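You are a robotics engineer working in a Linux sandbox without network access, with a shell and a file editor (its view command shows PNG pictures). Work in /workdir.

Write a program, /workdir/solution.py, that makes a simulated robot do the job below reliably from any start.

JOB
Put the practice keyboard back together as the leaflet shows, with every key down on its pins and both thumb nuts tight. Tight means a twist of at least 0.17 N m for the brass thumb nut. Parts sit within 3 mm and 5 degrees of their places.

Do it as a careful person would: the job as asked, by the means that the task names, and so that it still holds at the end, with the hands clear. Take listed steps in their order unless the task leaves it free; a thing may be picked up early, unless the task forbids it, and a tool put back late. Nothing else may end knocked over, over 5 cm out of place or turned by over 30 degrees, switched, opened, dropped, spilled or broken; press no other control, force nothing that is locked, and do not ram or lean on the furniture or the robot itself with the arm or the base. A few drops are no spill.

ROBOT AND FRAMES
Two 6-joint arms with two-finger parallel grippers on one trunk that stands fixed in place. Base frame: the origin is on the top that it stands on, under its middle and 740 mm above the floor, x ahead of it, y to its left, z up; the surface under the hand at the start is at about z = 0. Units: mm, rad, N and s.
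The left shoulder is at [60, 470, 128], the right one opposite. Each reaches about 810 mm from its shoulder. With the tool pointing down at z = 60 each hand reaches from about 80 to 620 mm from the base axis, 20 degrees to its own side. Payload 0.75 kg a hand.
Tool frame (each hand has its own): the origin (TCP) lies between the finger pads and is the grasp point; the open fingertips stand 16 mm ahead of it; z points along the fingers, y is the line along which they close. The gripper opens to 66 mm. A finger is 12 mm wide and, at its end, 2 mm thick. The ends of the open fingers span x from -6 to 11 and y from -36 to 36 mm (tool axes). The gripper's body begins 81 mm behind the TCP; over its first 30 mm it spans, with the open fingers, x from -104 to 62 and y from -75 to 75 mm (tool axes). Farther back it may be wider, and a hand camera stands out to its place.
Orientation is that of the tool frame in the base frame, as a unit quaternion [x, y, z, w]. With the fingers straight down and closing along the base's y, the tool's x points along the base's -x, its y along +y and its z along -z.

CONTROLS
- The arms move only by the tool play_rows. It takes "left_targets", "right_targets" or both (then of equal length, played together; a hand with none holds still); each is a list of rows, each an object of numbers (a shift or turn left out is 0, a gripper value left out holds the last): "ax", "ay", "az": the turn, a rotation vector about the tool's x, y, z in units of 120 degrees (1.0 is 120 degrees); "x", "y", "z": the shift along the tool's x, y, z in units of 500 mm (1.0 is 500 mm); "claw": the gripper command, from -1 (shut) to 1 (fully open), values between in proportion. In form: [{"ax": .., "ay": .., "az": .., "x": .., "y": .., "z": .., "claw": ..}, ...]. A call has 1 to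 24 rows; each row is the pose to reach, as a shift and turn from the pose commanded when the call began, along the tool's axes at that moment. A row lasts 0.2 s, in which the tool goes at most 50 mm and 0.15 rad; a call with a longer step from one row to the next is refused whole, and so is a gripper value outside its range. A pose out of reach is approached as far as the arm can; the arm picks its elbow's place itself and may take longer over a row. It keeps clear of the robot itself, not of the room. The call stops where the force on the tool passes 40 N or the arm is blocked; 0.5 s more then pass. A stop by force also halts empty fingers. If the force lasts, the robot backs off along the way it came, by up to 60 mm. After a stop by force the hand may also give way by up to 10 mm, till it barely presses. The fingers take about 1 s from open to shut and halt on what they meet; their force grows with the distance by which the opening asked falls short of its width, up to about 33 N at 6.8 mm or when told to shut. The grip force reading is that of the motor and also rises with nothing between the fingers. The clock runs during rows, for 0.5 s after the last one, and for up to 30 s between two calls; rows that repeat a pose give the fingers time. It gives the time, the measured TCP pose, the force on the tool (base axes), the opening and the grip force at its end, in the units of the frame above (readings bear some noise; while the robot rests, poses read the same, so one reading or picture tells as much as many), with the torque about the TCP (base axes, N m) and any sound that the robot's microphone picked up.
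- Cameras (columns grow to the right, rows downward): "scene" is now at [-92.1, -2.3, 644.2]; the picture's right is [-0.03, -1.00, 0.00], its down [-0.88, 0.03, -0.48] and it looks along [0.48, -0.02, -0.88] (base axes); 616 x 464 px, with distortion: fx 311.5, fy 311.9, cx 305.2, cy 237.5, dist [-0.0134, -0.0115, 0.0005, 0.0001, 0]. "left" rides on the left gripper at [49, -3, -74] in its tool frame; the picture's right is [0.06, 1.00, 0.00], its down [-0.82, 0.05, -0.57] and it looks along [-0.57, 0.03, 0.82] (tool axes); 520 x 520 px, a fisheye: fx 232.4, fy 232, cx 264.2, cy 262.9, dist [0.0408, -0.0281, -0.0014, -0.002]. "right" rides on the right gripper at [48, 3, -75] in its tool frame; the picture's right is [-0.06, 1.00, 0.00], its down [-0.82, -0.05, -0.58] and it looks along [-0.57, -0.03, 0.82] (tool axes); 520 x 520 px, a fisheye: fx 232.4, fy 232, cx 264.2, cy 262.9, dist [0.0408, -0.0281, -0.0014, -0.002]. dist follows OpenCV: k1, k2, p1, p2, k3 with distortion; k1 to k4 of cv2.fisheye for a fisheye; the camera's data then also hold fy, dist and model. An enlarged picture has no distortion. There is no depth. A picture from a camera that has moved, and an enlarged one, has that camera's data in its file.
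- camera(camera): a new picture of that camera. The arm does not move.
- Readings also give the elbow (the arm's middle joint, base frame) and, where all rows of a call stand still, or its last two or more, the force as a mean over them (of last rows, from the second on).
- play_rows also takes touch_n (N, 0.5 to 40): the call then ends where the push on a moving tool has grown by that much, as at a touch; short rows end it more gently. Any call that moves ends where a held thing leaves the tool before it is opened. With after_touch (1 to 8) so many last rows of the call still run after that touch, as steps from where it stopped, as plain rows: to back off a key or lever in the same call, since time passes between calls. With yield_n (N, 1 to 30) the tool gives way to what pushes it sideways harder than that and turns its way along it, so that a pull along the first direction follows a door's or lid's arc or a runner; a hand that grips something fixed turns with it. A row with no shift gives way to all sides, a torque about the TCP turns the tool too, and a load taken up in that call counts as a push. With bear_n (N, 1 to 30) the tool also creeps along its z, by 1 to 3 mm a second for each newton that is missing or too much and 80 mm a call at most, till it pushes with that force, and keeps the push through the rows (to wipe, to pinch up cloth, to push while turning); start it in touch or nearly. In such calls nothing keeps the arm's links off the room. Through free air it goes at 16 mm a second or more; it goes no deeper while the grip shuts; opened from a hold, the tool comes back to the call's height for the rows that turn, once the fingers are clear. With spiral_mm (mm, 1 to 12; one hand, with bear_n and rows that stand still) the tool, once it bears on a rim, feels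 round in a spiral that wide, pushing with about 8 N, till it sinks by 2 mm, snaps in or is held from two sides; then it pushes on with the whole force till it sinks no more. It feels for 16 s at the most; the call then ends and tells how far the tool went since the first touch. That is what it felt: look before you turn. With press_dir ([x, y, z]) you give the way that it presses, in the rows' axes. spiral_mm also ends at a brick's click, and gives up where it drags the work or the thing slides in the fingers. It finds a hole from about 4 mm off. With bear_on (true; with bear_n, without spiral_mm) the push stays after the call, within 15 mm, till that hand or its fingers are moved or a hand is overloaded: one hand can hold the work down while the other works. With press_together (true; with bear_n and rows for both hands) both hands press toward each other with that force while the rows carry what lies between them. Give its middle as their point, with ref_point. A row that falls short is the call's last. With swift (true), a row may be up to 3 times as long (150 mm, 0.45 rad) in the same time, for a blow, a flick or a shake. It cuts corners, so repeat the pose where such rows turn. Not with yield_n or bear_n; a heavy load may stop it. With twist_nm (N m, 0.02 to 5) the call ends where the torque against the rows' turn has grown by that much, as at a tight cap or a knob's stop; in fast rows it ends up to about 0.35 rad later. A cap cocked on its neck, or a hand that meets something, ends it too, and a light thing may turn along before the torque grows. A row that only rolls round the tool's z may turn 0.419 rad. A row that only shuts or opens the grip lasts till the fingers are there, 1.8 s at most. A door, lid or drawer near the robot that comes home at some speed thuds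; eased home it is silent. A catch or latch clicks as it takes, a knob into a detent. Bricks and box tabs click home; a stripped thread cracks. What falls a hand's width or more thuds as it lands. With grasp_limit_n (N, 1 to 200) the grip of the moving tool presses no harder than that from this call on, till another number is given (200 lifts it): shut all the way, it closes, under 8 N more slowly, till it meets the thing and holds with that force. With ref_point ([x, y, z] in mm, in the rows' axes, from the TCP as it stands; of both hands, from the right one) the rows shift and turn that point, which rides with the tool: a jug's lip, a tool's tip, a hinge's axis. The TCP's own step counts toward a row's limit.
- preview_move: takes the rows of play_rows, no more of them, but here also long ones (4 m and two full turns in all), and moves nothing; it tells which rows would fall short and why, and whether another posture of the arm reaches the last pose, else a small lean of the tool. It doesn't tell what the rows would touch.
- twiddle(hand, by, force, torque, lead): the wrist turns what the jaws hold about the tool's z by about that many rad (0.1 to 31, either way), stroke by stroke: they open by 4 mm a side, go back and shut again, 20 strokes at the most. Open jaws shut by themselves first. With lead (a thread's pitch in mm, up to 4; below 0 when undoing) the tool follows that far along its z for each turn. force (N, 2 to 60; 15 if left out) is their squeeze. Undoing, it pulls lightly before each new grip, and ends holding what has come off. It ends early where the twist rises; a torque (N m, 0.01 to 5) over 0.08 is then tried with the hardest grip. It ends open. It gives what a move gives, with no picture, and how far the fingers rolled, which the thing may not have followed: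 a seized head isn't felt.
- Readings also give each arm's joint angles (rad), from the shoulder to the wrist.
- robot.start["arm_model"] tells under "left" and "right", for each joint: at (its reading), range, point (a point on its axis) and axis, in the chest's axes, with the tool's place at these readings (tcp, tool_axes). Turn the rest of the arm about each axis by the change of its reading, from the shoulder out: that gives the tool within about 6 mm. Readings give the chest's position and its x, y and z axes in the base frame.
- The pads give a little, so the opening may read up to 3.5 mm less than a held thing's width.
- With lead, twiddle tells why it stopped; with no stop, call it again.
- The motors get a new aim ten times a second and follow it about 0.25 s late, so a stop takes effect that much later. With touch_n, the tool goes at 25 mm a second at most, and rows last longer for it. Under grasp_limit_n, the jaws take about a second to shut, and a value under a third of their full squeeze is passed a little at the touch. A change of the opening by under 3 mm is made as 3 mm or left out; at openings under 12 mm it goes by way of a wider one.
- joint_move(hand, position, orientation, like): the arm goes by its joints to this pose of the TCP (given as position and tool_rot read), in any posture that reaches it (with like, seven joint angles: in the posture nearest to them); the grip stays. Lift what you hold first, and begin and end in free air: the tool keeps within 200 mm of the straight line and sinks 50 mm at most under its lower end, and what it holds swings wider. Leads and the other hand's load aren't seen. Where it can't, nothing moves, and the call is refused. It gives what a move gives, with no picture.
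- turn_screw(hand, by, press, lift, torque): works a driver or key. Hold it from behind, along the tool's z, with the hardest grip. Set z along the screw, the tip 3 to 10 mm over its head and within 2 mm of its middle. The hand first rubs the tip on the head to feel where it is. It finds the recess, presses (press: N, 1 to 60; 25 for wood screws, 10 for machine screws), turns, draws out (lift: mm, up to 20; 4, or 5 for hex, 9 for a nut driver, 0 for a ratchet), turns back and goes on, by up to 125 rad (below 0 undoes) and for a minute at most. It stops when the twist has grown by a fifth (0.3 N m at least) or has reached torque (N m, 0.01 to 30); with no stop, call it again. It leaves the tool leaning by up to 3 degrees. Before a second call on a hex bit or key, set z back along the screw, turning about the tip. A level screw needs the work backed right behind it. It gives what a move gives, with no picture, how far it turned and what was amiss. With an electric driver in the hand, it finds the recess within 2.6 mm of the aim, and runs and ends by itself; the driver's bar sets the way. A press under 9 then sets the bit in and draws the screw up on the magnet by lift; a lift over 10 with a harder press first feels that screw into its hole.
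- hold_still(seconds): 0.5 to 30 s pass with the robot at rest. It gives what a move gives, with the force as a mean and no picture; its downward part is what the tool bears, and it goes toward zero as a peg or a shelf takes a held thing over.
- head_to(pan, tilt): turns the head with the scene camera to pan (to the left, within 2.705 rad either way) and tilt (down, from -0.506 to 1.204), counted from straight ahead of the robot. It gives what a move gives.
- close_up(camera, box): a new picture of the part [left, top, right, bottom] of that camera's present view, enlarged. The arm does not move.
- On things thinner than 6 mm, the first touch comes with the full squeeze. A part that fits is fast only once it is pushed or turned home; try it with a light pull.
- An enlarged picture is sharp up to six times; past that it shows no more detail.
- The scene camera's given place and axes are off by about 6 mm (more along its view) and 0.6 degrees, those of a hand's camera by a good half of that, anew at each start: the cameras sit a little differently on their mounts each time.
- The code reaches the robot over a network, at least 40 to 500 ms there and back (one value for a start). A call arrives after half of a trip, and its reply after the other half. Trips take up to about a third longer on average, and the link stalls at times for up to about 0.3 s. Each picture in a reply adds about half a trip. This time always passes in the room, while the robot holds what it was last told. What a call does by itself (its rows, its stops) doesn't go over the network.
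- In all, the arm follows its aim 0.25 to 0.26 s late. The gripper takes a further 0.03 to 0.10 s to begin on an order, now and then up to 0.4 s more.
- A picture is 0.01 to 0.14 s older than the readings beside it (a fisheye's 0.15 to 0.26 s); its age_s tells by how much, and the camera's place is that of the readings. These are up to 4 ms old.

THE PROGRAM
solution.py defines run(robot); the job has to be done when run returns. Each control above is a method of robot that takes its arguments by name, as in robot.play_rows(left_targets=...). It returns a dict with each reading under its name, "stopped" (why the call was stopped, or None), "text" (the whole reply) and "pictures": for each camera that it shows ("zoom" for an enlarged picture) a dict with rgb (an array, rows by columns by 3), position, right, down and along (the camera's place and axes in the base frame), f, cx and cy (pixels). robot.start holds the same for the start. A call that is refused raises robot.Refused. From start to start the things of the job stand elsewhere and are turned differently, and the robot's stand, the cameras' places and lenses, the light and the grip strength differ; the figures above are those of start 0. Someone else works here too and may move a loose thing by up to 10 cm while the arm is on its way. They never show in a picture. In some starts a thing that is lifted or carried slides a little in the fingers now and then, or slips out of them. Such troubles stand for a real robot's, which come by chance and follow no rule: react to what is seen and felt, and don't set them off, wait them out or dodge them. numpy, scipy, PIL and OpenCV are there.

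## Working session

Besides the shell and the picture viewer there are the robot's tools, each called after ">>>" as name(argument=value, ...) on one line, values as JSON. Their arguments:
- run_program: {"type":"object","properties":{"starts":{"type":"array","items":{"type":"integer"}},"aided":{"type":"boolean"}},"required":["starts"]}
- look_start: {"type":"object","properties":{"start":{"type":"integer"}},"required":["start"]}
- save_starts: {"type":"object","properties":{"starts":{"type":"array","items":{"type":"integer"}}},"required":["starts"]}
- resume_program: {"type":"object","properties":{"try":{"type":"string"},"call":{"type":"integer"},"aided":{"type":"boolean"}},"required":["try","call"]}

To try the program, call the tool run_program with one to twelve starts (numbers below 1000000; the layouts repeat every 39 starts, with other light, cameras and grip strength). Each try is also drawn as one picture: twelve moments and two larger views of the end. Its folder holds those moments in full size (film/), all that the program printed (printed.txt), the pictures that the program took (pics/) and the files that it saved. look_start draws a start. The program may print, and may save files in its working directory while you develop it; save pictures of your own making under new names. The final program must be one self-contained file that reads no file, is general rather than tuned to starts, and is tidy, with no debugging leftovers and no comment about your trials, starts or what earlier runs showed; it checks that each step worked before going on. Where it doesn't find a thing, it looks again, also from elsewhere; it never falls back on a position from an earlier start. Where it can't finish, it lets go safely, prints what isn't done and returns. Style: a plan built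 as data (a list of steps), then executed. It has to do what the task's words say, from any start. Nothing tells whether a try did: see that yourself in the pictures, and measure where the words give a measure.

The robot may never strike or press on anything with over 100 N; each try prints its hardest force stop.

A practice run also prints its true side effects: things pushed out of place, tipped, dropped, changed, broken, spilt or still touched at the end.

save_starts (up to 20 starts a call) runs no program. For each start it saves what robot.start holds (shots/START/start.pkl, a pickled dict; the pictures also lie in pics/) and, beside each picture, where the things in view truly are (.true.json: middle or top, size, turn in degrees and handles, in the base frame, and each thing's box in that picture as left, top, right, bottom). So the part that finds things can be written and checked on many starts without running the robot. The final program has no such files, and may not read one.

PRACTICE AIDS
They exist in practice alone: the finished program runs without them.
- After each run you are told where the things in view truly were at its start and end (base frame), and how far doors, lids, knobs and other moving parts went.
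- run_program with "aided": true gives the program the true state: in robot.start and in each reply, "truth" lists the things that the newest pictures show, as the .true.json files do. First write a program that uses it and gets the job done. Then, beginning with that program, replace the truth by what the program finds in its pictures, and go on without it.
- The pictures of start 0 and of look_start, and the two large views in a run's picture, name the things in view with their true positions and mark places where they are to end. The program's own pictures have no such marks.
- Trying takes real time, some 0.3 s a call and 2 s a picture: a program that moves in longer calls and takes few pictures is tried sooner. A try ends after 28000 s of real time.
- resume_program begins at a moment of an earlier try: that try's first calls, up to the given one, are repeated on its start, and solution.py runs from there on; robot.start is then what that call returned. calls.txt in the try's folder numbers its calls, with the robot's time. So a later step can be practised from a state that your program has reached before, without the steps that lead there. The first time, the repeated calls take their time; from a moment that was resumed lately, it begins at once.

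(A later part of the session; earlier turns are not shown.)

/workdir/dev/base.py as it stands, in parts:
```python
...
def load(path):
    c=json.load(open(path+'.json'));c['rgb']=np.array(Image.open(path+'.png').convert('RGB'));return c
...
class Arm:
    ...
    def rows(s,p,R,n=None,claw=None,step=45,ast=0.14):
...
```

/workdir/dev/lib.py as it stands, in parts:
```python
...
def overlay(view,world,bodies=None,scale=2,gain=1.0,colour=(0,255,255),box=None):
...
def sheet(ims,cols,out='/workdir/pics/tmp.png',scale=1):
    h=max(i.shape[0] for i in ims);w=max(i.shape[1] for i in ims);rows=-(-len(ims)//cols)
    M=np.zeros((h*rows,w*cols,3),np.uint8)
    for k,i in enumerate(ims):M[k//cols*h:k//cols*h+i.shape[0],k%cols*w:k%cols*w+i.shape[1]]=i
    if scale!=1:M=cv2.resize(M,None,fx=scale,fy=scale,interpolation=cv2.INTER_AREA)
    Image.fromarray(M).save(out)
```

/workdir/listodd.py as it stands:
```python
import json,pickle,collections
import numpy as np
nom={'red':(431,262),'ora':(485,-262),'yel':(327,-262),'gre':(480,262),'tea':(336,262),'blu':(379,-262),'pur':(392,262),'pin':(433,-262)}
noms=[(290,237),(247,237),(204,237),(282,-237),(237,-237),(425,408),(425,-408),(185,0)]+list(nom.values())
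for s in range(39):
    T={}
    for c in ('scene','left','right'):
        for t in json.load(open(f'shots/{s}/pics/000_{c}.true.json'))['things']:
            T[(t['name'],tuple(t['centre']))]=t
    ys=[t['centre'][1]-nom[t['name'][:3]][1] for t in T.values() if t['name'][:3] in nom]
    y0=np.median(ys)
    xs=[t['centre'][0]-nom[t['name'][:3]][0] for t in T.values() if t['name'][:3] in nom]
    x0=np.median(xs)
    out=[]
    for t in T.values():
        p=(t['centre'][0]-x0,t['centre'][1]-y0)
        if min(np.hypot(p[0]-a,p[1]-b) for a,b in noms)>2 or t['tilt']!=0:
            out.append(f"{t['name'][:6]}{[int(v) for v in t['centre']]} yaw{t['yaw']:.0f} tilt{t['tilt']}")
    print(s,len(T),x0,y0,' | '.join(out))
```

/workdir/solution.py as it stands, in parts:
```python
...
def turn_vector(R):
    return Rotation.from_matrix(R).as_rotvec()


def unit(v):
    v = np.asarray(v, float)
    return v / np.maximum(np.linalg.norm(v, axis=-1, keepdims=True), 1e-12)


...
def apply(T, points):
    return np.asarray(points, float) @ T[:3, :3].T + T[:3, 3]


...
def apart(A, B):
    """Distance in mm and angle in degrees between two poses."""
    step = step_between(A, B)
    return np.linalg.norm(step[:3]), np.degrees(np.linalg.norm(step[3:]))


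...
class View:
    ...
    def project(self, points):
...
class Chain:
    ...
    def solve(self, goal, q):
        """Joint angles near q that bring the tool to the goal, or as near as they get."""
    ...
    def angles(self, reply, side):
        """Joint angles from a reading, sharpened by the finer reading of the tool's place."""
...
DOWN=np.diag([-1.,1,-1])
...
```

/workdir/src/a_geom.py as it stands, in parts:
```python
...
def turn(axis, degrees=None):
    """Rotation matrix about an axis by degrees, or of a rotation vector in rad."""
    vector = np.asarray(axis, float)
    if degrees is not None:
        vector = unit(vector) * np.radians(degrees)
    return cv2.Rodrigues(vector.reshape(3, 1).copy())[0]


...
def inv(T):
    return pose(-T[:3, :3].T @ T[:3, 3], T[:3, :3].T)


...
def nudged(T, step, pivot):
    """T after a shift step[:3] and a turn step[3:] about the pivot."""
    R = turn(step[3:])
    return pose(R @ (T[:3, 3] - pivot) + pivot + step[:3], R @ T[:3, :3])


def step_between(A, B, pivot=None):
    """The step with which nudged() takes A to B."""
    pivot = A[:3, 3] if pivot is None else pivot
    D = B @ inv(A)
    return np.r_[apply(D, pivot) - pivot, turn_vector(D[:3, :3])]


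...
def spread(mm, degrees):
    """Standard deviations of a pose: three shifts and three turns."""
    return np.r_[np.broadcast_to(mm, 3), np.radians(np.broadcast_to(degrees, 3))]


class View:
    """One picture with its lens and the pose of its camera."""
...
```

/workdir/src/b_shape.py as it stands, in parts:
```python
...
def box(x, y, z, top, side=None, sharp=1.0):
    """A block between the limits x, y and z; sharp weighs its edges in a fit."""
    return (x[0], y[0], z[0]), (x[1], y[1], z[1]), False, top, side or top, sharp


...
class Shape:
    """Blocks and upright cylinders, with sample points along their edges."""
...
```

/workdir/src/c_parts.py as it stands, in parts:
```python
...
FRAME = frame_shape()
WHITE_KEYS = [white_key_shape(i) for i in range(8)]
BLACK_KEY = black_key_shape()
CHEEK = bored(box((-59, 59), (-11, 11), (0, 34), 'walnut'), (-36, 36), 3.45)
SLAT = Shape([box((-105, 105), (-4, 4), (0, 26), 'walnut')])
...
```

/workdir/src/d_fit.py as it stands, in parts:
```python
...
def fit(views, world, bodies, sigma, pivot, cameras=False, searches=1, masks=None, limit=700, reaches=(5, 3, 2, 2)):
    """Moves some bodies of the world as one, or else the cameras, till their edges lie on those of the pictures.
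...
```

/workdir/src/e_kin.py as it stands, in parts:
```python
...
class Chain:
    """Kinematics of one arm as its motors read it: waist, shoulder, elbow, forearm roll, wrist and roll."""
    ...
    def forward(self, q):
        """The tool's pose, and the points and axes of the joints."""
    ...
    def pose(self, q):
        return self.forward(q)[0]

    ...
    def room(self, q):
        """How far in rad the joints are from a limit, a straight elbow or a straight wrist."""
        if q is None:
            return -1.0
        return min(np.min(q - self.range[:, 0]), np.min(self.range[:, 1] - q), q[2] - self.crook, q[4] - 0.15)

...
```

```bash
cd /workdir; python - <<'E'
import pickle
st=pickle.load(open('runs/013_start35/rec.pkl','rb'))[2]
for t in st['truth']: print(t)
E
python listodd.py | cut -c1-330 | head -45
```

```text
{'name': 'red-dot piano key', 'centre': [431.0, 242.0, 22.0], 'size': [22.0, 220.0, 27.0], 'yaw': 180.0, 'tilt': 0, 'foot_top_z': [8.0, 35.0]}
{'name': 'orange-dot piano key', 'centre': [485.0, -282.0, 22.0], 'size': [22.0, 220.0, 27.0], 'yaw': 0.0, 'tilt': 0, 'foot_top_z': [8.0, 35.0]}
{'name': 'yellow-dot piano key', 'centre': [327.0, -282.0, 22.0], 'size': [22.0, 220.0, 27.0], 'yaw': 0.0, 'tilt': 0, 'foot_top_z': [8.0, 35.0]}
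{'name': 'green-dot piano key', 'centre': [480.0, 242.0, 22.0], 'size': [22.0, 220.0, 27.0], 'yaw': 180.0, 'tilt': 0, 'foot_top_z': [8.0, 35.0]}
{'name': 'teal-dot piano key', 'centre': [336.0, 242.0, 22.0], 'size': [22.0, 220.0, 27.0], 'yaw': 180.0, 'tilt': 0, 'foot_top_z': [8.0, 35.0]}
{'name': 'blue-dot piano key', 'centre': [379.0, -282.0, 22.0], 'size': [22.0, 220.0, 27.0], 'yaw': 0.0, 'tilt': 0, 'foot_top_z': [8.0, 35.0]}
{'name': 'purple-dot piano key', 'centre': [392.0, 242.0, 22.0], 'size': [22.0, 220.0, 27.0], 'yaw': 180.0, 'tilt': 0, 'foot_top_z': [8.0, 35.0]}
{'name': 'pink-dot piano key', 'centre': [433.0, -282.0, 22.0], 'size': [22.0, 220.0, 27.0], 'yaw': 0.0, 'tilt': 0, 'foot_top_z': [8.0, 35.0]}
{'name': 'black piano key', 'centre': [290.0, 217.0, 24.0], 'size': [12.0, 170.0, 31.0], 'yaw': 180.0, 'tilt': 0, 'foot_top_z': [8.0, 39.0]}
{'name': 'black piano key', 'centre': [247.0, 217.0, 24.0], 'size': [12.0, 170.0, 31.0], 'yaw': 180.0, 'tilt': 0, 'foot_top_z': [8.0, 39.0]}
{'name': 'black piano key', 'centre': [204.0, 217.0, 24.0], 'size': [12.0, 170.0, 31.0], 'yaw': 180.0, 'tilt': 0, 'foot_top_z': [8.0, 39.0]}
{'name': 'black piano key', 'centre': [282.0, -257.0, 24.0], 'size': [12.0, 170.0, 31.0], 'yaw': 0.0, 'tilt': 0, 'foot_top_z': [8.0, 39.0]}
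{'name': 'black piano key', 'centre': [237.0, -257.0, 24.0], 'size': [12.0, 170.0, 31.0], 'yaw': 0.0, 'tilt': 0, 'foot_top_z': [8.0, 39.0]}
{'name': 'cheek block', 'centre': [425.0, 388.0, 25.0], 'size': [22.0, 118.0, 34.0], 'yaw': -90.0, 'tilt': 0, 'foot_top_z': [8.0, 42.0]}
{'name': 'cheek block', 'centre': [425.0, -428.0, 25.0], 'size': [22.0, 118.0, 34.0], 'yaw': -90.0, 'tilt': 0, 'foot_top_z': [8.0, 42.0]}
{'name': 'front slat', 'centre': [97.0, -78.0, 13.0], 'size': [210.0, 8.0, 26.0], 'yaw': -89.0, 'tilt': 0, 'foot_top_z': [0.0, 26.0]}
0 16 0.0 -70.0 orange[543, -408, 9] yaw-92 tilt90 | cheek [533, 255, 17] yaw177 tilt0
1 16 0.0 80.0 cheek [516, 539, 11] yaw-115 tilt90
2 16 0.0 -20.0 black [151, 219, 22] yaw32 tilt7 | black [153, -251, 22] yaw-134 tilt6 | front [126, -53, 4] yaw80 tilt90
3 16 0.0 -20.0 black [133, 224, 21] yaw-130 tilt5 | cheek [462, 425, 23] yaw110 tilt13 | front [80, -226, 13] yaw-64 tilt0
4 16 0.0 30.0 black [143, 257, 22] yaw-115 tilt5 | cheek [517, 484, 11] yaw90 tilt90
5 16 0.0 -20.0 black [118, 202, 21] yaw103 tilt4 | black [177, -249, 24] yaw14 tilt0
6 16 0.0 -20.0 black [33, 182, 16] yaw-178 tilt0
7 16 0.0 -20.0 cheek [500, 440, 11] yaw-102 tilt90 | cheek [445, -432, 25] yaw101 tilt0
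8 16 0.0 -20.0 black [130, 184, 21] yaw114 tilt4
9 16 0.0 -20.0 orange[478, -269, 22] yaw180 tilt0 | black [138, 190, 21] yaw140 tilt5 | front [171, -241, 21] yaw100 tilt0
10 16 0.0 -20.0 black [122, 199, 21] yaw-54 tilt4 | cheek [523, 439, 11] yaw47 tilt90 | front [102, -11, 13] yaw-101 tilt0
11 16 0.0 30.0 black [28, 227, 16] yaw-170 tilt0 | cheek [420, 477, 24] yaw169 tilt7
12 16 0.0 -20.0 cheek [477, 413, 25] yaw-126 tilt0
13 16 0.0 -20.0 black [119, 225, 16] yaw-166 tilt0 | black [174, -249, 24] yaw32 tilt0 | cheek [472, -434, 25] yaw98 tilt0
14 16 0.0 -20.0 black [125, 193, 21] yaw71 tilt4 | cheek [494, 448, 11] yaw65 tilt90 | cheek [471, -436, 25] yaw-80 tilt0 | front [135, -229, 18] yaw118 tilt6
15 16 0.0 -20.0 black [154, 220, 22] yaw30 tilt8 | front [136, -99, 18] yaw-70 tilt7
16 16 0.0 -20.0 black [143, 181, 22] yaw-69 tilt4 | black [180, -269, 24] yaw20 tilt0 | cheek [501, -466, 24] yaw160 tilt7 | front [103, -33, 13] yaw-100 tilt0
17 16 0.0 30.0 blue-d[525, -355, 14] yaw1 tilt0 | black [148, 255, 21] yaw154 tilt8 | cheek [464, 448, 25] yaw-68 tilt0
18 16 0.0 -20.0 black [63, 144, 16] yaw147 tilt0
19 16 0.0 -20.0 black [132, 224, 21] yaw44 tilt5 | cheek [465, 398, 25] yaw82 tilt0 | cheek [548, -405, 11] yaw171 tilt90
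20 16 0.0 -20.0 cheek [544, 321, 11] yaw169 tilt90 | front [100, -39, 13] yaw-92 tilt0
21 16 0.0 -20.0 black [164, 248, 23] yaw140 tilt8 | black [180, -290, 24] yaw11 tilt0 | front [90, -40, 13] yaw93 tilt0
22 16 0.0 30.0 black [137, 276, 21] yaw-40 tilt5 | black [182, -269, 24] yaw-4 tilt0 | cheek [411, 442, 25] yaw81 tilt0
23 16 0.0 -20.0 black [154, 254, 22] yaw146 tilt7 | cheek [483, 403, 25] yaw66 tilt0
24 16 0.0 -20.0 black [142, 243, 22] yaw127 tilt5 | cheek [463, 444, 11] yaw89 tilt90 | cheek [497, -426, 25] yaw99 tilt0
25 16 0.0 80.0 black [139, 272, 22] yaw66 tilt4 | cheek [477, 506, 25] yaw-93 tilt0 | front [172, -34, 21] yaw103 tilt0
26 16 0.0 -20.0 black [111, 181, 20] yaw-101 tilt3 | black [225, -318, 24] yaw6 tilt0 | cheek [547, 376, 11] yaw159 tilt90 | front [143, -197, 20] yaw-2 tilt4
27 16 0.0 -20.0 cheek [508, 422, 24] yaw-72 tilt15
28 16 0.0 80.0 black [45, 197, 16] yaw155 tilt0 | cheek [500, -325, 25] yaw-94 tilt0
29 16 0.0 -20.0 black [63, 169, 16] yaw-170 tilt0 | cheek [511, 428, 23] yaw114 tilt11 | cheek [399, -435, 25] yaw101 tilt0 | front [96, -93, 13] yaw99 tilt0
30 16 0.0 30.0 black [140, 257, 21] yaw-149 tilt6 | cheek [517, 440, 25] yaw-85 tilt8
31 16 0.0 -20.0 black [140, 203, 21] yaw-49 tilt5 | cheek [478, 425, 24] yaw-52 tilt9
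32 16 0.0 -70.0 black [175, 163, 24] yaw-157 tilt0 | front [70, -167, 13] yaw-135 tilt0
33 16 0.0 -20.0 black [143, 225, 22] yaw120 tilt5 | cheek [521, 408, 24] yaw91 tilt7 | cheek [531, -428, 23] yaw88 tilt6 | front [133, -208, 17] yaw-111 tilt6
34 16 0.0 -20.0 black [136, 251, 21] yaw145 tilt6 | cheek [453, 432, 23] yaw39 tilt7
35 16 0.0 -20.0 front [97, -78, 13] yaw-89 tilt0
36 16 0.0 80.0 black [35, 251, 16] yaw24 tilt0 | cheek [440, 525, 24] yaw-33 tilt7 | cheek [528, -340, 24] yaw64 tilt7
37 16 0.0 -20.0 black [149, 187, 22] yaw-36 tilt7 | cheek [481, 430, 17] yaw-90 tilt0 | front [177, -266, 21] yaw-104 tilt0
38 16 0.0 30.0 red-do[515, 388, 22] yaw0 tilt0 | black [143, 253, 21] yaw148 tilt7 | front [223, 32, 21] yaw85 tilt0
```

```bash
cd /workdir; cat >> dev/lib.py <<'E'
MAT0=Shape([box((-161,161),(-428,428),(0,8),'mat','wood',sharp=0)])
NAMES={'red-':0,'oran':1,'yell':2,'gree':3,'teal':4,'blue':5,'purp':6,'pink':7}
def truth_world(truth,y0):
    W=[(FRAME,pose((402.7,y0,0))),(MAT0,pose((331,y0,0)))]
    for t in truth:
        n=t['name'][:4]
        if t['tilt']>0: continue
        sh=WHITE_KEYS[NAMES[n]] if n in NAMES else {'blac':BLACK_KEY,'chee':CHEEK,'fron':SLAT}[n]
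        R=turn(Z,t['yaw']+{'chee':90,'fron':0}.get(n,90))
        W.append((sh,pose(np.array(t['centre'])-R@sh.middle,R)))
        W[-1][1][2,3]=t['foot_top_z'][0]
    return W
def darkmask(view):
    g=cv2.GaussianBlur(view.rgb,(0,0),1.5).astype(float);d=((g.max(2)<62)&(g.max(2)-g.min(2)<22)).astype(np.uint8)
    d=cv2.morphologyEx(d,cv2.MORPH_OPEN,np.ones((3,3)))
    n,l=cv2.connectedComponents(d);m=l==l[505,260];m[:215]=0
    return cv2.dilate(m.astype(np.uint8),np.ones((11,11)))>0
E
cat > dev/cal1.py <<'E'
exec(open('/workdir/dev/lib.py').read())
out={}
for s in (35,12):
    rec,y0,st=pickle.load(open(f'runs/013_start{s}/rec.pkl','rb'))
    W=truth_world(st['truth'],y0);B=[i for i in range(len(W)) if i!=1]
    for side in('left','right'):
        if s==12 and side=='right':continue
        ch=Chain(st,side);R=[r for r in rec if r['side']==side];D=np.eye(4);ims=[];res=[]
        if s==12:R=R[:12]
        for k,r in enumerate(R):
            t=time.time();v=View(r['pic']);m=darkmask(v);best=None
            for a in range(8 if k<3 else 4):
                v.T=v.given@(D if a%2==0 else np.eye(4))
                f=fit([v],W,B,spread(7,3),v.T[:3,3]+80*v.T[:3,2],cameras=True,searches=3,masks=[m])
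                if best is None or f.score>best[0].score:best=(f,v.T)
                if f.score>.55:break
            f,v.T=best
            if f.score>.45:D=inv(v.given)@v.T
            print(s,side,k,round(f.score,2),f.count,step_between(v.given,v.T)*[1,1,1,57.3,57.3,57.3],np.sqrt(np.diag(f.covariance))*[1,1,1,57.3,57.3,57.3],round(time.time()-t,1))
            res.append(dict(q=r['q'],T=v.T,given=v.given,score=f.score,cov=f.covariance,off=r['off']));ims.append(overlay(v,W,B,1,1.3))
        out[s,side]=(res,st);sheet(ims,5,f'/workdir/pics/cal_{s}{side}.png',.7)
pickle.dump(out,open('/tmp/cal1.pkl','wb'))
E
python dev/cal1.py
```

```text
35 left 0 0.7 700 [ 8.4   3.9   0.99  0.52  1.56 -0.05] [0.5  0.31 0.24 0.08 0.22 0.04] 0.2
35 left 1 0.69 700 [8.65 4.5  0.81 0.03 1.89 1.07] [0.29 0.3  0.18 0.11 0.12 0.06] 0.2
35 left 2 0.71 700 [ 6.87  8.94 -0.14 -0.02  2.06  1.08] [0.18 0.21 0.15 0.09 0.09 0.06] 0.3
35 left 3 0.76 700 [ 7.36  9.7  -0.87  0.68  2.13  1.22] [0.19 0.32 0.26 0.21 0.11 0.07] 0.3
35 left 4 0.69 700 [11.78  4.67  0.58  1.54  1.38  1.59] [0.32 0.46 0.56 0.08 0.15 0.08] 0.5
35 left 5 0.67 700 [ 5.52 12.15 -1.38  0.73  2.3   0.47] [0.28 0.3  0.29 0.1  0.11 0.05] 0.6
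35 left 6 0.63 700 [ 6.01 11.77 -1.48  0.79  2.39  0.5 ] [0.22 0.27 0.23 0.11 0.1  0.06] 0.2
35 left 7 0.65 700 [ 5.78 11.72 -1.42  0.9   2.42  0.52] [0.21 0.26 0.23 0.12 0.09 0.07] 0.5
35 left 8 0.64 700 [ 5.72 11.53 -1.58  0.89  2.35  0.54] [0.21 0.27 0.23 0.11 0.09 0.06] 0.3
35 left 9 0.65 700 [ 6.12 11.45 -1.53  0.94  2.44  0.49] [0.21 0.26 0.23 0.12 0.09 0.07] 0.3
35 left 10 0.64 700 [ 5.73 11.47 -1.59  0.89  2.36  0.59] [0.23 0.26 0.24 0.12 0.1  0.07] 0.2
35 left 11 0.67 700 [ 5.82 11.55 -1.4   0.89  2.43  0.55] [0.2  0.25 0.22 0.12 0.09 0.07] 0.2
35 left 12 0.63 700 [ 6.01 11.39 -1.68  0.87  2.44  0.49] [0.22 0.28 0.23 0.12 0.09 0.07] 0.2
35 left 13 0.62 700 [ 3.77 13.11 -1.66  0.6   2.03 -0.17] [0.33 0.38 0.45 0.1  0.14 0.07] 0.2
35 left 14 0.65 700 [ 4.78 11.48 -1.6   0.57  2.21  0.03] [0.22 0.31 0.43 0.1  0.12 0.07] 0.2
35 left 15 0.68 700 [10.21  5.29  0.45  0.41  1.66  1.48] [0.38 0.25 0.25 0.09 0.2  0.05] 0.2
35 left 16 0.69 700 [6.82 3.41 0.09 0.15 0.96 2.24] [0.29 0.26 0.29 0.12 0.19 0.1 ] 0.3
35 left 17 0.7 700 [ 1.49  4.09 -5.01 -0.63  2.41  0.96] [0.45 0.49 0.54 0.13 0.2  0.05] 0.2
35 left 18 0.69 563 [-0.64  4.84 -4.88 -1.16  2.39  0.68] [0.63 0.7  1.08 0.11 0.29 0.09] 0.2
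35 right 0 0.74 700 [-1.99  0.54 -5.   -1.51 -0.99  1.12] [0.49 0.32 0.24 0.07 0.21 0.04] 0.4
35 right 1 0.74 700 [-1.94  0.82 -4.36 -1.42 -0.42  1.8 ] [0.32 0.3  0.21 0.12 0.15 0.06] 0.4
35 right 2 0.74 700 [-1.44  3.81 -3.87 -1.22 -0.44  1.81] [0.17 0.21 0.12 0.1  0.09 0.05] 0.4
35 right 3 0.81 700 [-0.51  2.87 -4.38 -1.44 -0.45  1.91] [0.15 0.35 0.33 0.19 0.11 0.08] 0.3
35 right 4 0.68 700 [ 0.24  1.13 -4.39 -1.24 -1.09  1.44] [0.31 0.49 0.47 0.09 0.12 0.08] 0.4
35 right 5 0.66 700 [ 0.32  4.67 -4.15 -1.14 -0.97  1.55] [0.2  0.23 0.2  0.09 0.09 0.05] 0.3
35 right 6 0.68 700 [ 0.19  5.17 -4.5  -1.12 -0.99  1.63] [0.14 0.19 0.18 0.1  0.09 0.05] 0.2
35 right 7 0.68 700 [ 0.51  5.08 -4.22 -1.14 -0.92  1.65] [0.13 0.18 0.17 0.09 0.08 0.05] 0.3
35 right 8 0.68 700 [ 0.29  5.18 -4.19 -1.18 -1.01  1.64] [0.13 0.18 0.19 0.1  0.09 0.05] 0.3
35 right 9 0.69 700 [ 0.55  4.98 -4.42 -1.24 -0.94  1.63] [0.14 0.18 0.18 0.09 0.08 0.06] 0.2
35 right 10 0.65 700 [ 0.44  4.85 -4.14 -1.15 -0.94  1.65] [0.13 0.18 0.19 0.1  0.08 0.06] 0.4
35 right 11 0.67 700 [ 0.24  4.91 -4.32 -1.17 -0.98  1.62] [0.13 0.18 0.18 0.09 0.08 0.06] 0.3
35 right 12 0.67 700 [-0.15  5.12 -4.28 -1.08 -1.07  1.67] [0.1  0.14 0.16 0.08 0.08 0.05] 0.4
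35 right 13 0.53 700 [-1.93  7.69 -2.6  -1.23 -1.08  2.05] [0.21 0.24 0.34 0.09 0.11 0.08] 1.3
35 right 14 0.5 700 [-5.1   5.44 -3.31 -1.48 -1.58  2.24] [0.39 0.4  0.4  0.1  0.17 0.06] 0.8
35 right 15 0.57 700 [-4.78 -0.74 -1.81 -1.36 -0.99  1.42] [0.46 0.35 0.48 0.14 0.17 0.07] 0.2
35 right 16 0.43 700 [ 1.09  1.76  1.21 -2.21 -0.4   1.49] [0.57 0.39 0.44 0.09 0.23 0.09] 1.5
35 right 17 0.58 700 [ 2.82  2.21  0.41 -1.83 -0.84  1.05] [0.36 0.41 0.53 0.07 0.17 0.06] 0.3
35 right 18 0.58 700 [ 3.5   2.04 -0.36 -1.72 -0.75  1.07] [0.27 0.39 0.54 0.08 0.15 0.08] 0.3
12 left 0 0.66 700 [ 6.64  6.92 -2.84  2.5   0.87 -0.28] [0.53 0.34 0.28 0.09 0.25 0.04] 0.4
12 left 1 0.7 700 [ 5.79  4.66 -2.27  2.    1.52 -0.52] [0.3  0.3  0.21 0.11 0.12 0.06] 0.4
12 left 2 0.7 700 [ 4.6   5.04 -3.05  1.8   1.89 -0.39] [0.18 0.23 0.14 0.11 0.09 0.06] 0.2
12 left 3 0.76 700 [ 6.44  5.45 -4.15  2.57  1.69 -0.42] [0.19 0.3  0.25 0.17 0.11 0.07] 0.3
12 left 4 0.66 700 [11.37  5.33 -2.47  3.03  0.06  0.63] [0.31 0.5  0.61 0.1  0.15 0.09] 0.2
12 left 5 0.59 700 [ 6.15  5.96 -3.93  2.47  1.47 -0.32] [0.24 0.26 0.24 0.09 0.12 0.06] 0.2
12 left 6 0.62 700 [ 6.11  6.05 -4.27  2.5   1.58 -0.43] [0.16 0.2  0.18 0.12 0.09 0.07] 0.4
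12 left 7 0.65 673 [ 6.09  6.24 -3.94  2.49  1.54 -0.36] [0.16 0.2  0.17 0.11 0.1  0.07] 0.2
12 left 8 0.64 700 [ 6.12  6.09 -4.15  2.46  1.55 -0.36] [0.16 0.2  0.18 0.11 0.09 0.07] 0.4
12 left 9 0.61 700 [ 6.1   6.4  -4.26  2.44  1.55 -0.38] [0.16 0.2  0.19 0.1  0.1  0.07] 0.4
12 left 10 0.61 700 [ 6.09  6.46 -3.95  2.34  1.51 -0.35] [0.15 0.21 0.18 0.09 0.09 0.07] 0.5
12 left 11 0.62 700 [ 6.12  6.41 -3.9   2.4   1.51 -0.38] [0.16 0.2  0.18 0.1  0.09 0.07] 0.4
```

```bash
cd /workdir; cat > dev/cal2.py <<'E'
exec(open('/workdir/dev/lib.py').read())
from scipy.optimize import least_squares
out=pickle.load(open('/tmp/cal1.pkl','rb'))
def grav(ch,q):
    T,P,A=ch.forward(q)
    ms=[(0.8,(P[1]+P[2])/2+0,1),(0.8,(P[2]+P[3])/2,2),(0.9,P[3]+95*T[:3,2]+0*T[:3,0],4)]
    return np.array([sum(m*np.cross(c-P[j],-9.81*Z)@A[j] for m,c,l in ms if l>=j)/1000 for j in range(6)])
for key,(res,st) in out.items():
    side=key[1];ch=Chain(st,side)
    M0=inv(pose(st[side+'_position'],Rotation.from_quat(st[side+'_tool_rot']).as_matrix()))@View(st['pictures'][side]).given
    if key==(35,'right'):res=res[:13]
    G=[grav(ch,r['q']) for r in res]
    for name,sg in (('off+mount',[1,1,0,0,0]),('+world',[1,1,1,0,0]),('+flex',[1,1,1,1,0]),('+backlash',[1,1,1,1,1])):
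        sig=np.r_[[.04*sg[0]]*6,spread(3.5,.5)*sg[1],spread((1,1,.3),(.02,.02,.1))*sg[2],np.array([0,.003,.004,.02,.02,0])*sg[3],[.003*sg[4]]*6]
        def err(x,r,g):
            p=x*sig
            T=nudged(np.eye(4),p[12:18],np.array([400,0,0]))@ch.pose(r['q']+p[:6]+p[18:24]*g+p[24:30]*np.sign(r['off']))@nudged(M0,p[6:12],M0[:3,3])
            return step_between(T,r['T'],r['T'][:3,3]+90*r['T'][:3,2])
        f=lambda x:np.r_[np.concatenate([err(x,r,g)/spread(.3,.12) for r,g in zip(res,G)]),x]
        s=least_squares(f,np.zeros(30));p=s.x*sig
        E=np.array([err(s.x,r,g) for r,g in zip(res,G)])*[1,1,1,57.3,57.3,57.3]
        print(key,name,'rms',np.sqrt((E**2).mean(0)),'off',p[:6]*1000,'mount',p[6:12]*[1,1,1,57,57,57],'w',p[12:15],'flex',p[19:23]*1000,'bl',p[24:]*1000)
    print(E)
E
python dev/cal2.py
```

```text
(35, 'left') off+mount rms [0.91 0.96 0.51 0.14 0.14 0.08] off [-19.18   4.92  -6.16  27.41  25.88  -9.01] mount [-4.72 -2.09 -0.05  0.1  -0.63  0.07] w [0. 0. 0.] flex [0. 0. 0. 0.] bl [0. 0. 0. 0. 0. 0.]
(35, 'left') +world rms [0.43 0.38 0.19 0.09 0.09 0.07] off [-13.6    0.63  -2.19  28.18  30.41   0.44] mount [-4.3  -2.39  0.52  0.16 -0.49  0.05] w [ 2.87  0.58 -0.23] flex [0. 0. 0. 0.] bl [0. 0. 0. 0. 0. 0.]
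(35, 'left') +flex rms [0.44 0.35 0.18 0.09 0.08 0.07] off [-13.8    4.31  -1.17  28.12  30.4    0.14] mount [-4.34 -2.29  0.28  0.17 -0.48  0.04] w [ 2.69  0.74 -0.14] flex [-0.28 -0.63  0.95 -2.73] bl [0. 0. 0. 0. 0. 0.]
(35, 'left') +backlash rms [0.41 0.35 0.18 0.1  0.09 0.07] off [-13.72   3.74  -3.26  27.8   30.72   0.07] mount [-4.36 -2.29  0.38  0.16 -0.49  0.05] w [ 2.73  0.69 -0.17] flex [-0.25 -0.05  2.74 -4.64] bl [-0.12 -0.02  0.01  0.43 -0.48  0.1 ]
[[-0.63  0.21 -0.22  0.   -0.11 -0.08]
 [-0.31 -0.13 -0.12 -0.11 -0.    0.1 ]
 [-0.11 -0.25  0.03 -0.18 -0.14  0.02]
 [ 0.31  0.34 -0.12 -0.12 -0.03  0.  ]
 [ 0.8  -0.21 -0.09  0.22  0.1   0.22]
 [-0.02  0.19  0.22 -0.14 -0.04  0.02]
 [ 0.22 -0.01  0.13 -0.06  0.01 -0.  ]
 [ 0.13  0.02  0.1   0.04  0.1  -0.02]
 [ 0.06 -0.12 -0.05  0.05 -0.    0.02]
 [ 0.53  0.04  0.18  0.09  0.07  0.01]
 [ 0.03 -0.2   0.01  0.03  0.03  0.07]
 [ 0.2  -0.    0.33  0.08  0.05 -0.02]
 [ 0.27 -0.13 -0.09  0.02  0.1   0.01]
 [-0.93  1.19 -0.14 -0.07 -0.23  0.08]
 [-0.37 -0.26 -0.33  0.07 -0.08  0.  ]
 [-0.19 -0.25 -0.34  0.06 -0.05 -0.09]
 [-0.36  0.34  0.11 -0.   -0.04 -0.05]
 [ 0.64 -0.38  0.06  0.04  0.08 -0.12]
 [-0.01 -0.32  0.16 -0.07  0.02 -0.02]]
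(35, 'right') off+mount rms [0.31 0.24 0.32 0.11 0.08 0.06] off [  8.24   4.99  -5.74 -27.56   7.73 -11.21] mount [ 1.82 -0.06  2.86  0.16  0.04 -0.03] w [0. 0. 0.] flex [0. 0. 0. 0.] bl [0. 0. 0. 0. 0. 0.]
(35, 'right') +world rms [0.11 0.09 0.28 0.08 0.08 0.06] off [  8.25   2.42   0.4  -27.61   5.64 -11.  ] mount [ 1.55 -0.09  2.25  0.14  0.1  -0.03] w [0.82 1.12 0.04] flex [0. 0. 0. 0.] bl [0. 0. 0. 0. 0. 0.]
(35, 'right') +flex rms [0.11 0.1  0.28 0.08 0.07 0.06] off [  8.21   1.11   1.51 -27.8    5.53 -11.15] mount [ 1.53 -0.03  2.36  0.15  0.1  -0.03] w [0.78 1.21 0.01] flex [  0.13  -0.28   0.65 -12.41] bl [0. 0. 0. 0. 0. 0.]
(35, 'right') +backlash rms [0.12 0.1  0.28 0.07 0.06 0.05] off [  7.92   0.92  -0.68 -28.06   4.58 -11.31] mount [ 1.56 -0.06  2.19  0.16  0.11 -0.03] w [0.82 1.38 0.01] flex [  0.11   0.65   1.69 -16.97] bl [ 0.12 -0.01  0.16  0.27  0.43 -0.35]
[[-0.08  0.16  0.13 -0.05 -0.03  0.03]
 [ 0.01 -0.23 -0.12  0.02 -0.    0.  ]
 [-0.2   0.03  0.88  0.16 -0.17  0.02]
 [ 0.17 -0.01 -0.23 -0.08  0.03 -0.1 ]
 [ 0.17  0.04 -0.2  -0.13  0.07 -0.07]
 [ 0.14 -0.07  0.09  0.03  0.01  0.01]
 [ 0.05 -0.01 -0.14  0.   -0.02  0.05]
 [-0.1   0.13  0.04  0.01  0.04  0.08]
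 [ 0.01  0.03 -0.18 -0.03 -0.03 -0.02]
 [-0.03  0.08 -0.07 -0.08  0.02 -0.02]
 [ 0.08 -0.15 -0.1  -0.03  0.05  0.07]
 [ 0.04  0.09 -0.01  0.02 -0.01 -0.07]
 [-0.19  0.02 -0.09  0.02 -0.06 -0.03]]
(12, 'left') off+mount rms [0.57 1.08 0.66 0.19 0.2  0.06] off [-13.91   8.55 -28.43  -5.1   56.08 -18.47] mount [-1.17 -0.99  7.02 -0.35 -0.49  0.07] w [0. 0. 0.] flex [0. 0. 0. 0.] bl [0. 0. 0. 0. 0. 0.]
(12, 'left') +world rms [0.27 0.39 0.5  0.1  0.07 0.05] off [ -8.93   2.34 -12.98  -4.07  53.78  -9.82] mount [-1.5  -0.67  5.3  -0.19 -0.24  0.04] w [ 3.89 -1.44 -0.02] flex [0. 0. 0. 0.] bl [0. 0. 0. 0. 0. 0.]
(12, 'left') +flex rms [0.27 0.28 0.43 0.09 0.09 0.05] off [ -9.15   4.36  15.56  -3.09  55.47 -10.11] mount [-1.58 -0.7   5.24 -0.13 -0.25  0.04] w [ 3.61 -1.05 -0.01] flex [ 0.05 -8.68 -6.32  7.27] bl [0. 0. 0. 0. 0. 0.]
(12, 'left') +backlash rms [0.14 0.21 0.42 0.09 0.08 0.08] off [-12.29  10.92  12.41  -2.92  52.18 -12.47] mount [-1.42 -0.6   3.77 -0.12 -0.28  0.05] w [ 2.68 -0.64 -0.05] flex [-0.37 -8.03 -3.73  1.84] bl [ 1.97 -0.06 -0.16 -0.23 -0.   -0.29]
[[-0.14  0.13 -0.9   0.21  0.08  0.07]
 [ 0.31  0.3  -0.69 -0.11 -0.11 -0.07]
 [-0.2  -0.51  0.27 -0.14 -0.2   0.08]
 [ 0.11  0.3   0.05  0.01 -0.01 -0.13]
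 [ 0.16 -0.16 -0.48  0.12  0.04 -0.16]
 [-0.05  0.05  0.01  0.1  -0.03  0.07]
 [ 0.06 -0.08  0.24  0.05  0.08 -0.03]
 [-0.03 -0.09  0.53  0.04  0.02  0.02]
 [ 0.11 -0.1   0.22  0.01  0.08  0.09]
 [ 0.1   0.06  0.31 -0.02  0.06  0.04]
 [-0.13  0.01  0.17 -0.06  0.    0.08]
 [-0.04  0.04  0.23 -0.02 -0.03 -0.01]]
```

```bash
cd /workdir; cat > dev/x0.py <<'E'
import pickle
LOG=open('log.txt','w')
np.set_printoptions(precision=2,suppress=True,linewidth=200)
def log(*a): print(*a,file=LOG);LOG.flush()
class A0:
    def __init__(s,robot,side):
        s.r=robot;s.side=side;s.ch=Chain(robot.start,side);s.q=s.ch.angles(robot.start);s.qc=s.q.copy()
    def sync(s,T):
        r=s.r.joint_move(hand=s.side,position=[float(v) for v in T[:3,3]],orientation=[float(v) for v in Rotation.from_matrix(T[:3,:3]).as_quat()])
        s.q=s.ch.angles(r);s.qc=s.ch.solve(T,s.q);return r
    def play(s,qs,claw=None,**kw):
        qq=[s.qc]
        for q in qs:
            q0=qq[-1];n=1
            while True:
                seg=[q0+(q-q0)*i/n for i in range(n+1)]
                if all(np.all(np.array(apart(s.ch.pose(a),s.ch.pose(b)))<(49,8.4)) for a,b in zip(seg,seg[1:])):break
                n+=1
            qq+=seg[1:]
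        qq=qq[1:]
        while qq:
            C=s.ch.pose(s.qc);rows=[]
            for q in qq[:24]:
                D=inv(C)@s.ch.pose(q);a=turn_vector(D[:3,:3])/(2*np.pi/3);x=D[:3,3]/500
                rows.append(dict(zip(('x','y','z','ax','ay','az'),map(float,np.r_[x,a]))))
                if claw is not None: rows[-1]['claw']=claw
            r=s.r.play_rows(**{s.side+'_targets':rows},**kw);s.qc=np.array(qq[:24][-1]);s.q=s.ch.angles(r);s.last=r;qq=qq[24:]
            if r['stopped']:log('STOP',r['stopped'])
        return r
    def go(s,T,**kw):
        q=s.ch.solve(T);assert s.ch.room(q)>0.05,(T,q)
        return s.play([q],**kw)
    def hold(s,t):
        r=s.r.hold_still(seconds=t);s.q=s.ch.angles(r);return r
E
cat > dev/x4.py <<'E'
def run(robot):
    rec=[]
    L,R=A0(robot,'left'),A0(robot,'right')
    L.sync(pose((300,380,250),DOWN));R.sync(pose((300,-380,250),DOWN))
    robot.head_to(pan=0,tilt=0.9)
    def shot(name,arm,half=75,off=(0,0,-50)):
        p=robot.camera(camera='scene')['pictures']['scene'];v=View(p);T=arm.ch.pose(arm.q)
        u=v.project(apply(T,off));z=robot.close_up(camera='scene',box=[float(u[0]-half),float(u[1]-half*.75),float(u[0]+half),float(u[1]+half*.75)])['pictures']['zoom']
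        rec.append(dict(name=name,T=T,scene=p,zoom=z,gap=arm.last['left_finger_gap'],hand=robot.camera(camera='left')['pictures']['left']))
    eye=np.array(robot.camera(camera='scene')['pictures']['scene']['position']);P=np.array([300,-30,260.]);d=unit(eye-P)
    tz=unit(np.cross(np.cross(d,-Y),d))
    for name,tx in (('+x',d),('y',np.cross(d,tz)),('-x',-d),('-y',-np.cross(d,tz))):
        T=pose(P,np.c_[tx,np.cross(tz,tx),tz]);q=L.ch.solve(T);log(name,q)
        if L.ch.room(q)<.03:continue
        for claw in (1,-.6):
            L.play([q,q,q,q,q],claw=claw);shot(name,L,110,(0,0,-70));shot(name,L,40,(0,0,-15))
    L.go(pose((120,150,120),turn(Z,-60)@DOWN),claw=1)
    for claw in (1,.5,0,-.6,-1):
        L.play([L.qc]*7,claw=claw);rec.append(dict(name='fingers',T=L.ch.pose(L.q),gap=L.last['left_finger_gap'],hand=robot.camera(camera='left')['pictures']['left']))
    L.go(pose((200,250,250),turn(Z,-70)@turn(Y,-10)@DOWN),claw=1)
    for T in (pose((120,250,200),turn(Z,-90)@turn(Y,-30)@DOWN),pose((380,380,200),turn(Z,-60)@turn(Y,-30)@DOWN)):
        L.go(T);rec.append(dict(name='side',T=L.ch.pose(L.q),hand=robot.camera(camera='left')['pictures']['left']))
    pickle.dump((rec,robot.start),open('rec.pkl','wb'))
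E
cat src/*.py dev/x0.py dev/x4.py > solution.py
cat > /tmp/a.py <<'E'
exec(open('/workdir/dev/lib.py').read())
st=pickle.load(open('shots/35/start.pkl','rb'));ch=Chain(st,'left')
eye=np.array([-92,0,660]);P=np.array([300,-30,260.]);d=unit(eye-P)
tz=unit(np.cross(np.cross(d,-Y),d))
for name,tx in (('+x',d),('y',np.cross(d,tz)),('-x',-d),('-y',-np.cross(d,tz))):
    T=pose(P,np.c_[tx,np.cross(tz,tx),tz]);q=ch.solve(T);print(name,q,ch.room(q))
for T in (pose((120,150,120),turn(Z,-60)@DOWN),pose((120,250,200),turn(Z,-90)@turn(Y,-30)@DOWN),pose((380,380,200),turn(Z,-60)@turn(Y,-30)@DOWN)):print(ch.solve(T))
E
python /tmp/a.py
```

```text
+x [0.88 0.25 1.86 2.13 0.9  0.05] 0.7462950430532378
y [0.88 0.25 1.86 2.13 0.9  1.62] 0.7462950430532378
-x [ 0.88  0.25  1.86  2.13  0.9  -3.1 ] -0.04104230702061651
-y [ 0.88  0.25  1.86  2.13  0.9  -1.52] 0.7462950430532378
[ 1.39 -0.04  1.99 -0.    1.19  0.34]
[ 1.11 -0.77  2.38  0.26  1.07 -0.53]
[ 0.01 -0.27  2.05  0.49  1.13 -1.19]
```

```bash
cd /workdir; sed -i "s/('-x',-d)/('-x',turn(tz,6)@-d)/" dev/x4.py; cat src/*.py dev/x0.py dev/x4.py > solution.py; cat >> /tmp/a.py <<'E'
for a in (6,-6):
    tx=turn(tz,a)@-d;print(ch.solve(pose(P,np.c_[tx,np.cross(tz,tx),tz])))
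E
python /tmp/a.py | tail -2
```

```text
[0.88 0.25 1.86 2.13 0.9  3.08]
[ 0.88  0.25  1.86  2.13  0.9  -2.99]
```

>>> run_program(starts=[35], aided=true)

```text
start 35: the program ran to its end; ended at 58 s after 63 calls; force stops 0; side effects: none; picture: runs/014_start35/film.png
truly, at the start (base frame, mm): red-dot piano key middle [431.0, 242.0, 22.0], turned 180.0 degrees; orange-dot piano key middle [485.0, -282.0, 22.0], turned 0.0 degrees; yellow-dot piano key middle [327.0, -282.0, 22.0], turned 0.0 degrees; green-dot piano key middle [480.0, 242.0, 22.0], turned 180.0 degrees; teal-dot piano key middle [336.0, 242.0, 22.0], turned 180.0 degrees; blue-dot piano key middle [379.0, -282.0, 22.0], turned 0.0 degrees; purple-dot piano key middle [392.0, 242.0, 22.0], turned 180.0 degrees; pink-dot piano key middle [433.0, -282.0, 22.0], turned 0.0 degrees; black piano key middle [290.0, 217.0, 24.0], turned 180.0 degrees; black piano key middle [247.0, 217.0, 24.0], turned 180.0 degrees; black piano key middle [204.0, 217.0, 24.0], turned 180.0 degrees; black piano key middle [282.0, -257.0, 24.0], turned 0.0 degrees; black piano key middle [237.0, -257.0, 24.0], turned 0.0 degrees; cheek block middle [425.0, 388.0, 25.0], turned -90.0 degrees; cheek block middle [425.0, -428.0, 25.0], turned -90.0 degrees; front slat middle [97.0, -78.0, 13.0], turned -89.0 degrees
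truly, at the end (base frame, mm): red-dot piano key middle [431.0, 242.0, 22.0], turned 180.0 degrees; orange-dot piano key middle [485.0, -282.0, 22.0], turned 0.0 degrees; yellow-dot piano key middle [327.0, -282.0, 22.0], turned 0.0 degrees; green-dot piano key middle [480.0, 242.0, 22.0], turned 180.0 degrees; teal-dot piano key middle [336.0, 242.0, 22.0], turned 180.0 degrees; blue-dot piano key middle [379.0, -282.0, 22.0], turned 0.0 degrees; purple-dot piano key middle [392.0, 242.0, 22.0], turned 180.0 degrees; pink-dot piano key middle [433.0, -282.0, 22.0], turned 0.0 degrees; black piano key middle [290.0, 217.0, 24.0], turned 180.0 degrees; black piano key middle [247.0, 217.0, 24.0], turned 180.0 degrees; black piano key middle [204.0, 217.0, 24.0], turned 180.0 degrees; black piano key middle [282.0, -257.0, 24.0], turned 0.0 degrees; black piano key middle [237.0, -257.0, 24.0], turned 0.0 degrees; cheek block middle [425.0, 388.0, 25.0], turned -90.0 degrees; cheek block middle [425.0, -428.0, 25.0], turned -90.0 degrees; front slat middle [97.0, -78.0, 13.0], turned -89.0 degrees
```

```bash
cd /workdir; cat > /tmp/a.py <<'E'
exec(open('/workdir/dev/lib.py').read())
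rec,st=pickle.load(open('runs/014_start35/rec.pkl','rb'))
ims=[]
def gridded(r,gain=2.2):
    v=View(r['zoom']);im=(255*(np.clip(v.rgb/255.*gain,0,1))**.8).astype(np.uint8).copy()
    ax=1 if 'x' in r['name'] else 0
    for a in range(-120,121,20):
        for z in range(-200,21,20):
            p=np.zeros(3);p[ax]=a;p[2]=z;u=v.project(apply(r['T'],p)).round().astype(int)
            cv2.circle(im,tuple(map(int,u)),2 if a==0 or z==0 else 1,(0,255,255) if (a,z)!=(0,0) else (255,0,0),-1)
    return im
R=[r for r in rec if 'zoom' in r]
print([(r['name'],r['gap'],r['zoom']['rgb'].shape,r['zoom']['f']) for r in R])
sheet([gridded(R[i]) for i in (0,4,2,8)],2)
E
python /tmp/a.py
```

```text
[('+x', 66.0, (462, 616, 3), 828.4), ('+x', 66.0, (462, 616, 3), 2288.5), ('+x', 13.3, (462, 616, 3), 828.4), ('+x', 13.3, (462, 616, 3), 2288.5), ('y', 65.8, (462, 616, 3), 828.4), ('y', 65.8, (462, 616, 3), 2288.5), ('y', 13.5, (462, 616, 3), 828.4), ('y', 13.5, (462, 616, 3), 2287.7), ('-y', 66.0, (462, 616, 3), 828.4), ('-y', 66.0, (462, 616, 3), 2288.5), ('-y', 12.7, (462, 616, 3), 828.4), ('-y', 12.7, (462, 616, 3), 2288.5)]
```

View /workdir/pics/tmp.png

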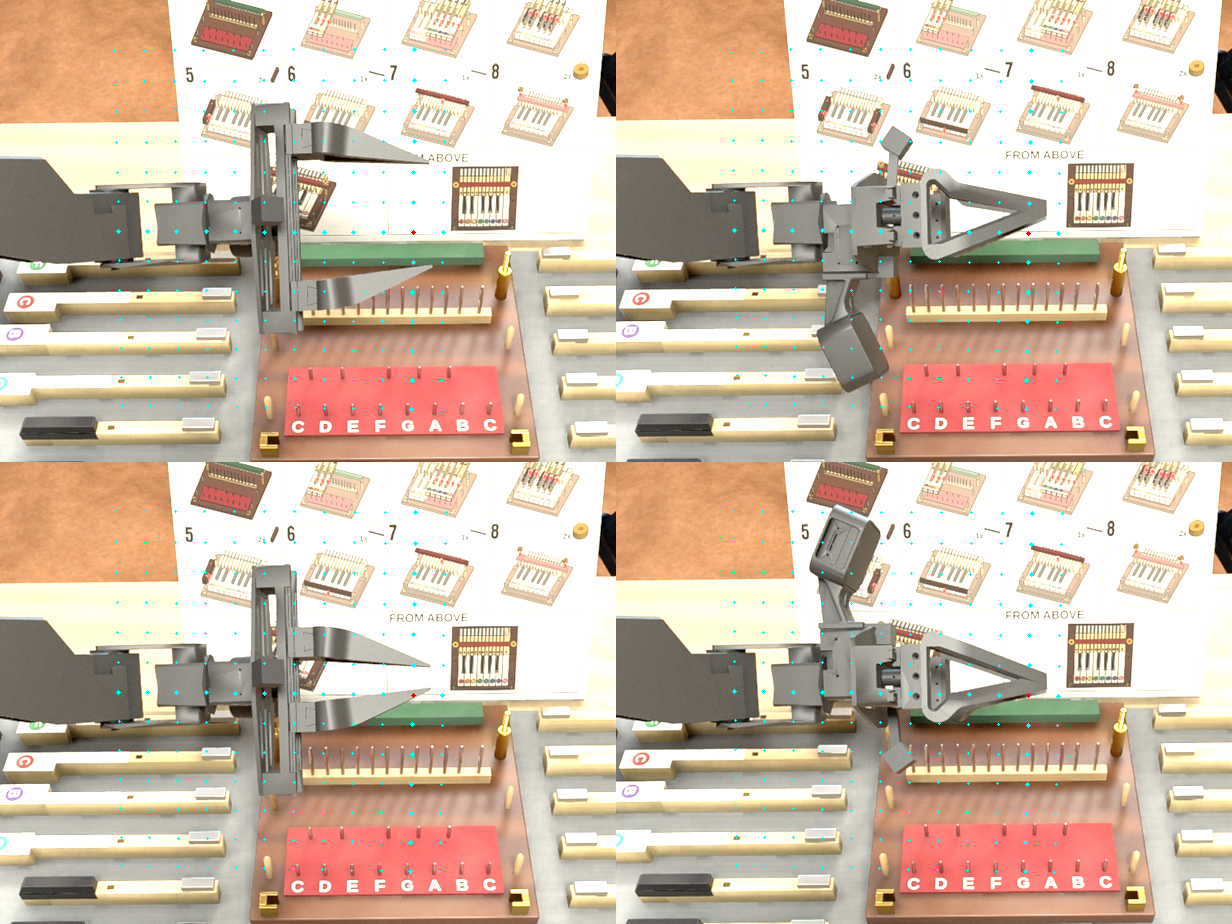

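```bash
cd /workdir; cat > /tmp/a.py <<'E'
exec(open('/workdir/dev/lib.py').read())
rec,st=pickle.load(open('runs/014_start35/rec.pkl','rb'))
R=[r for r in rec if 'zoom' in r]
def g(r,gain=1.8):
    v=View(r['zoom']);im=(255*(np.clip(v.rgb/255.*gain,0,1))**.85).astype(np.uint8).copy()
    print(r['name'],'mm/px',np.linalg.norm(r['T'][:3,3]-v.T[:3,3])/v.f[0])
    for x in range(0,616,50):
        for y in range(0,462,50):cv2.circle(im,(x,y),1,(0,255,255),-1)
    return im
sheet([g(R[i]) for i in (1,5,3,11)],2)
E
python /tmp/a.py
```

```text
+x mm/px 0.243655487112763
y mm/px 0.2442609538548203
+x mm/px 0.2441410546465567
-y mm/px 0.24457178250729641
```

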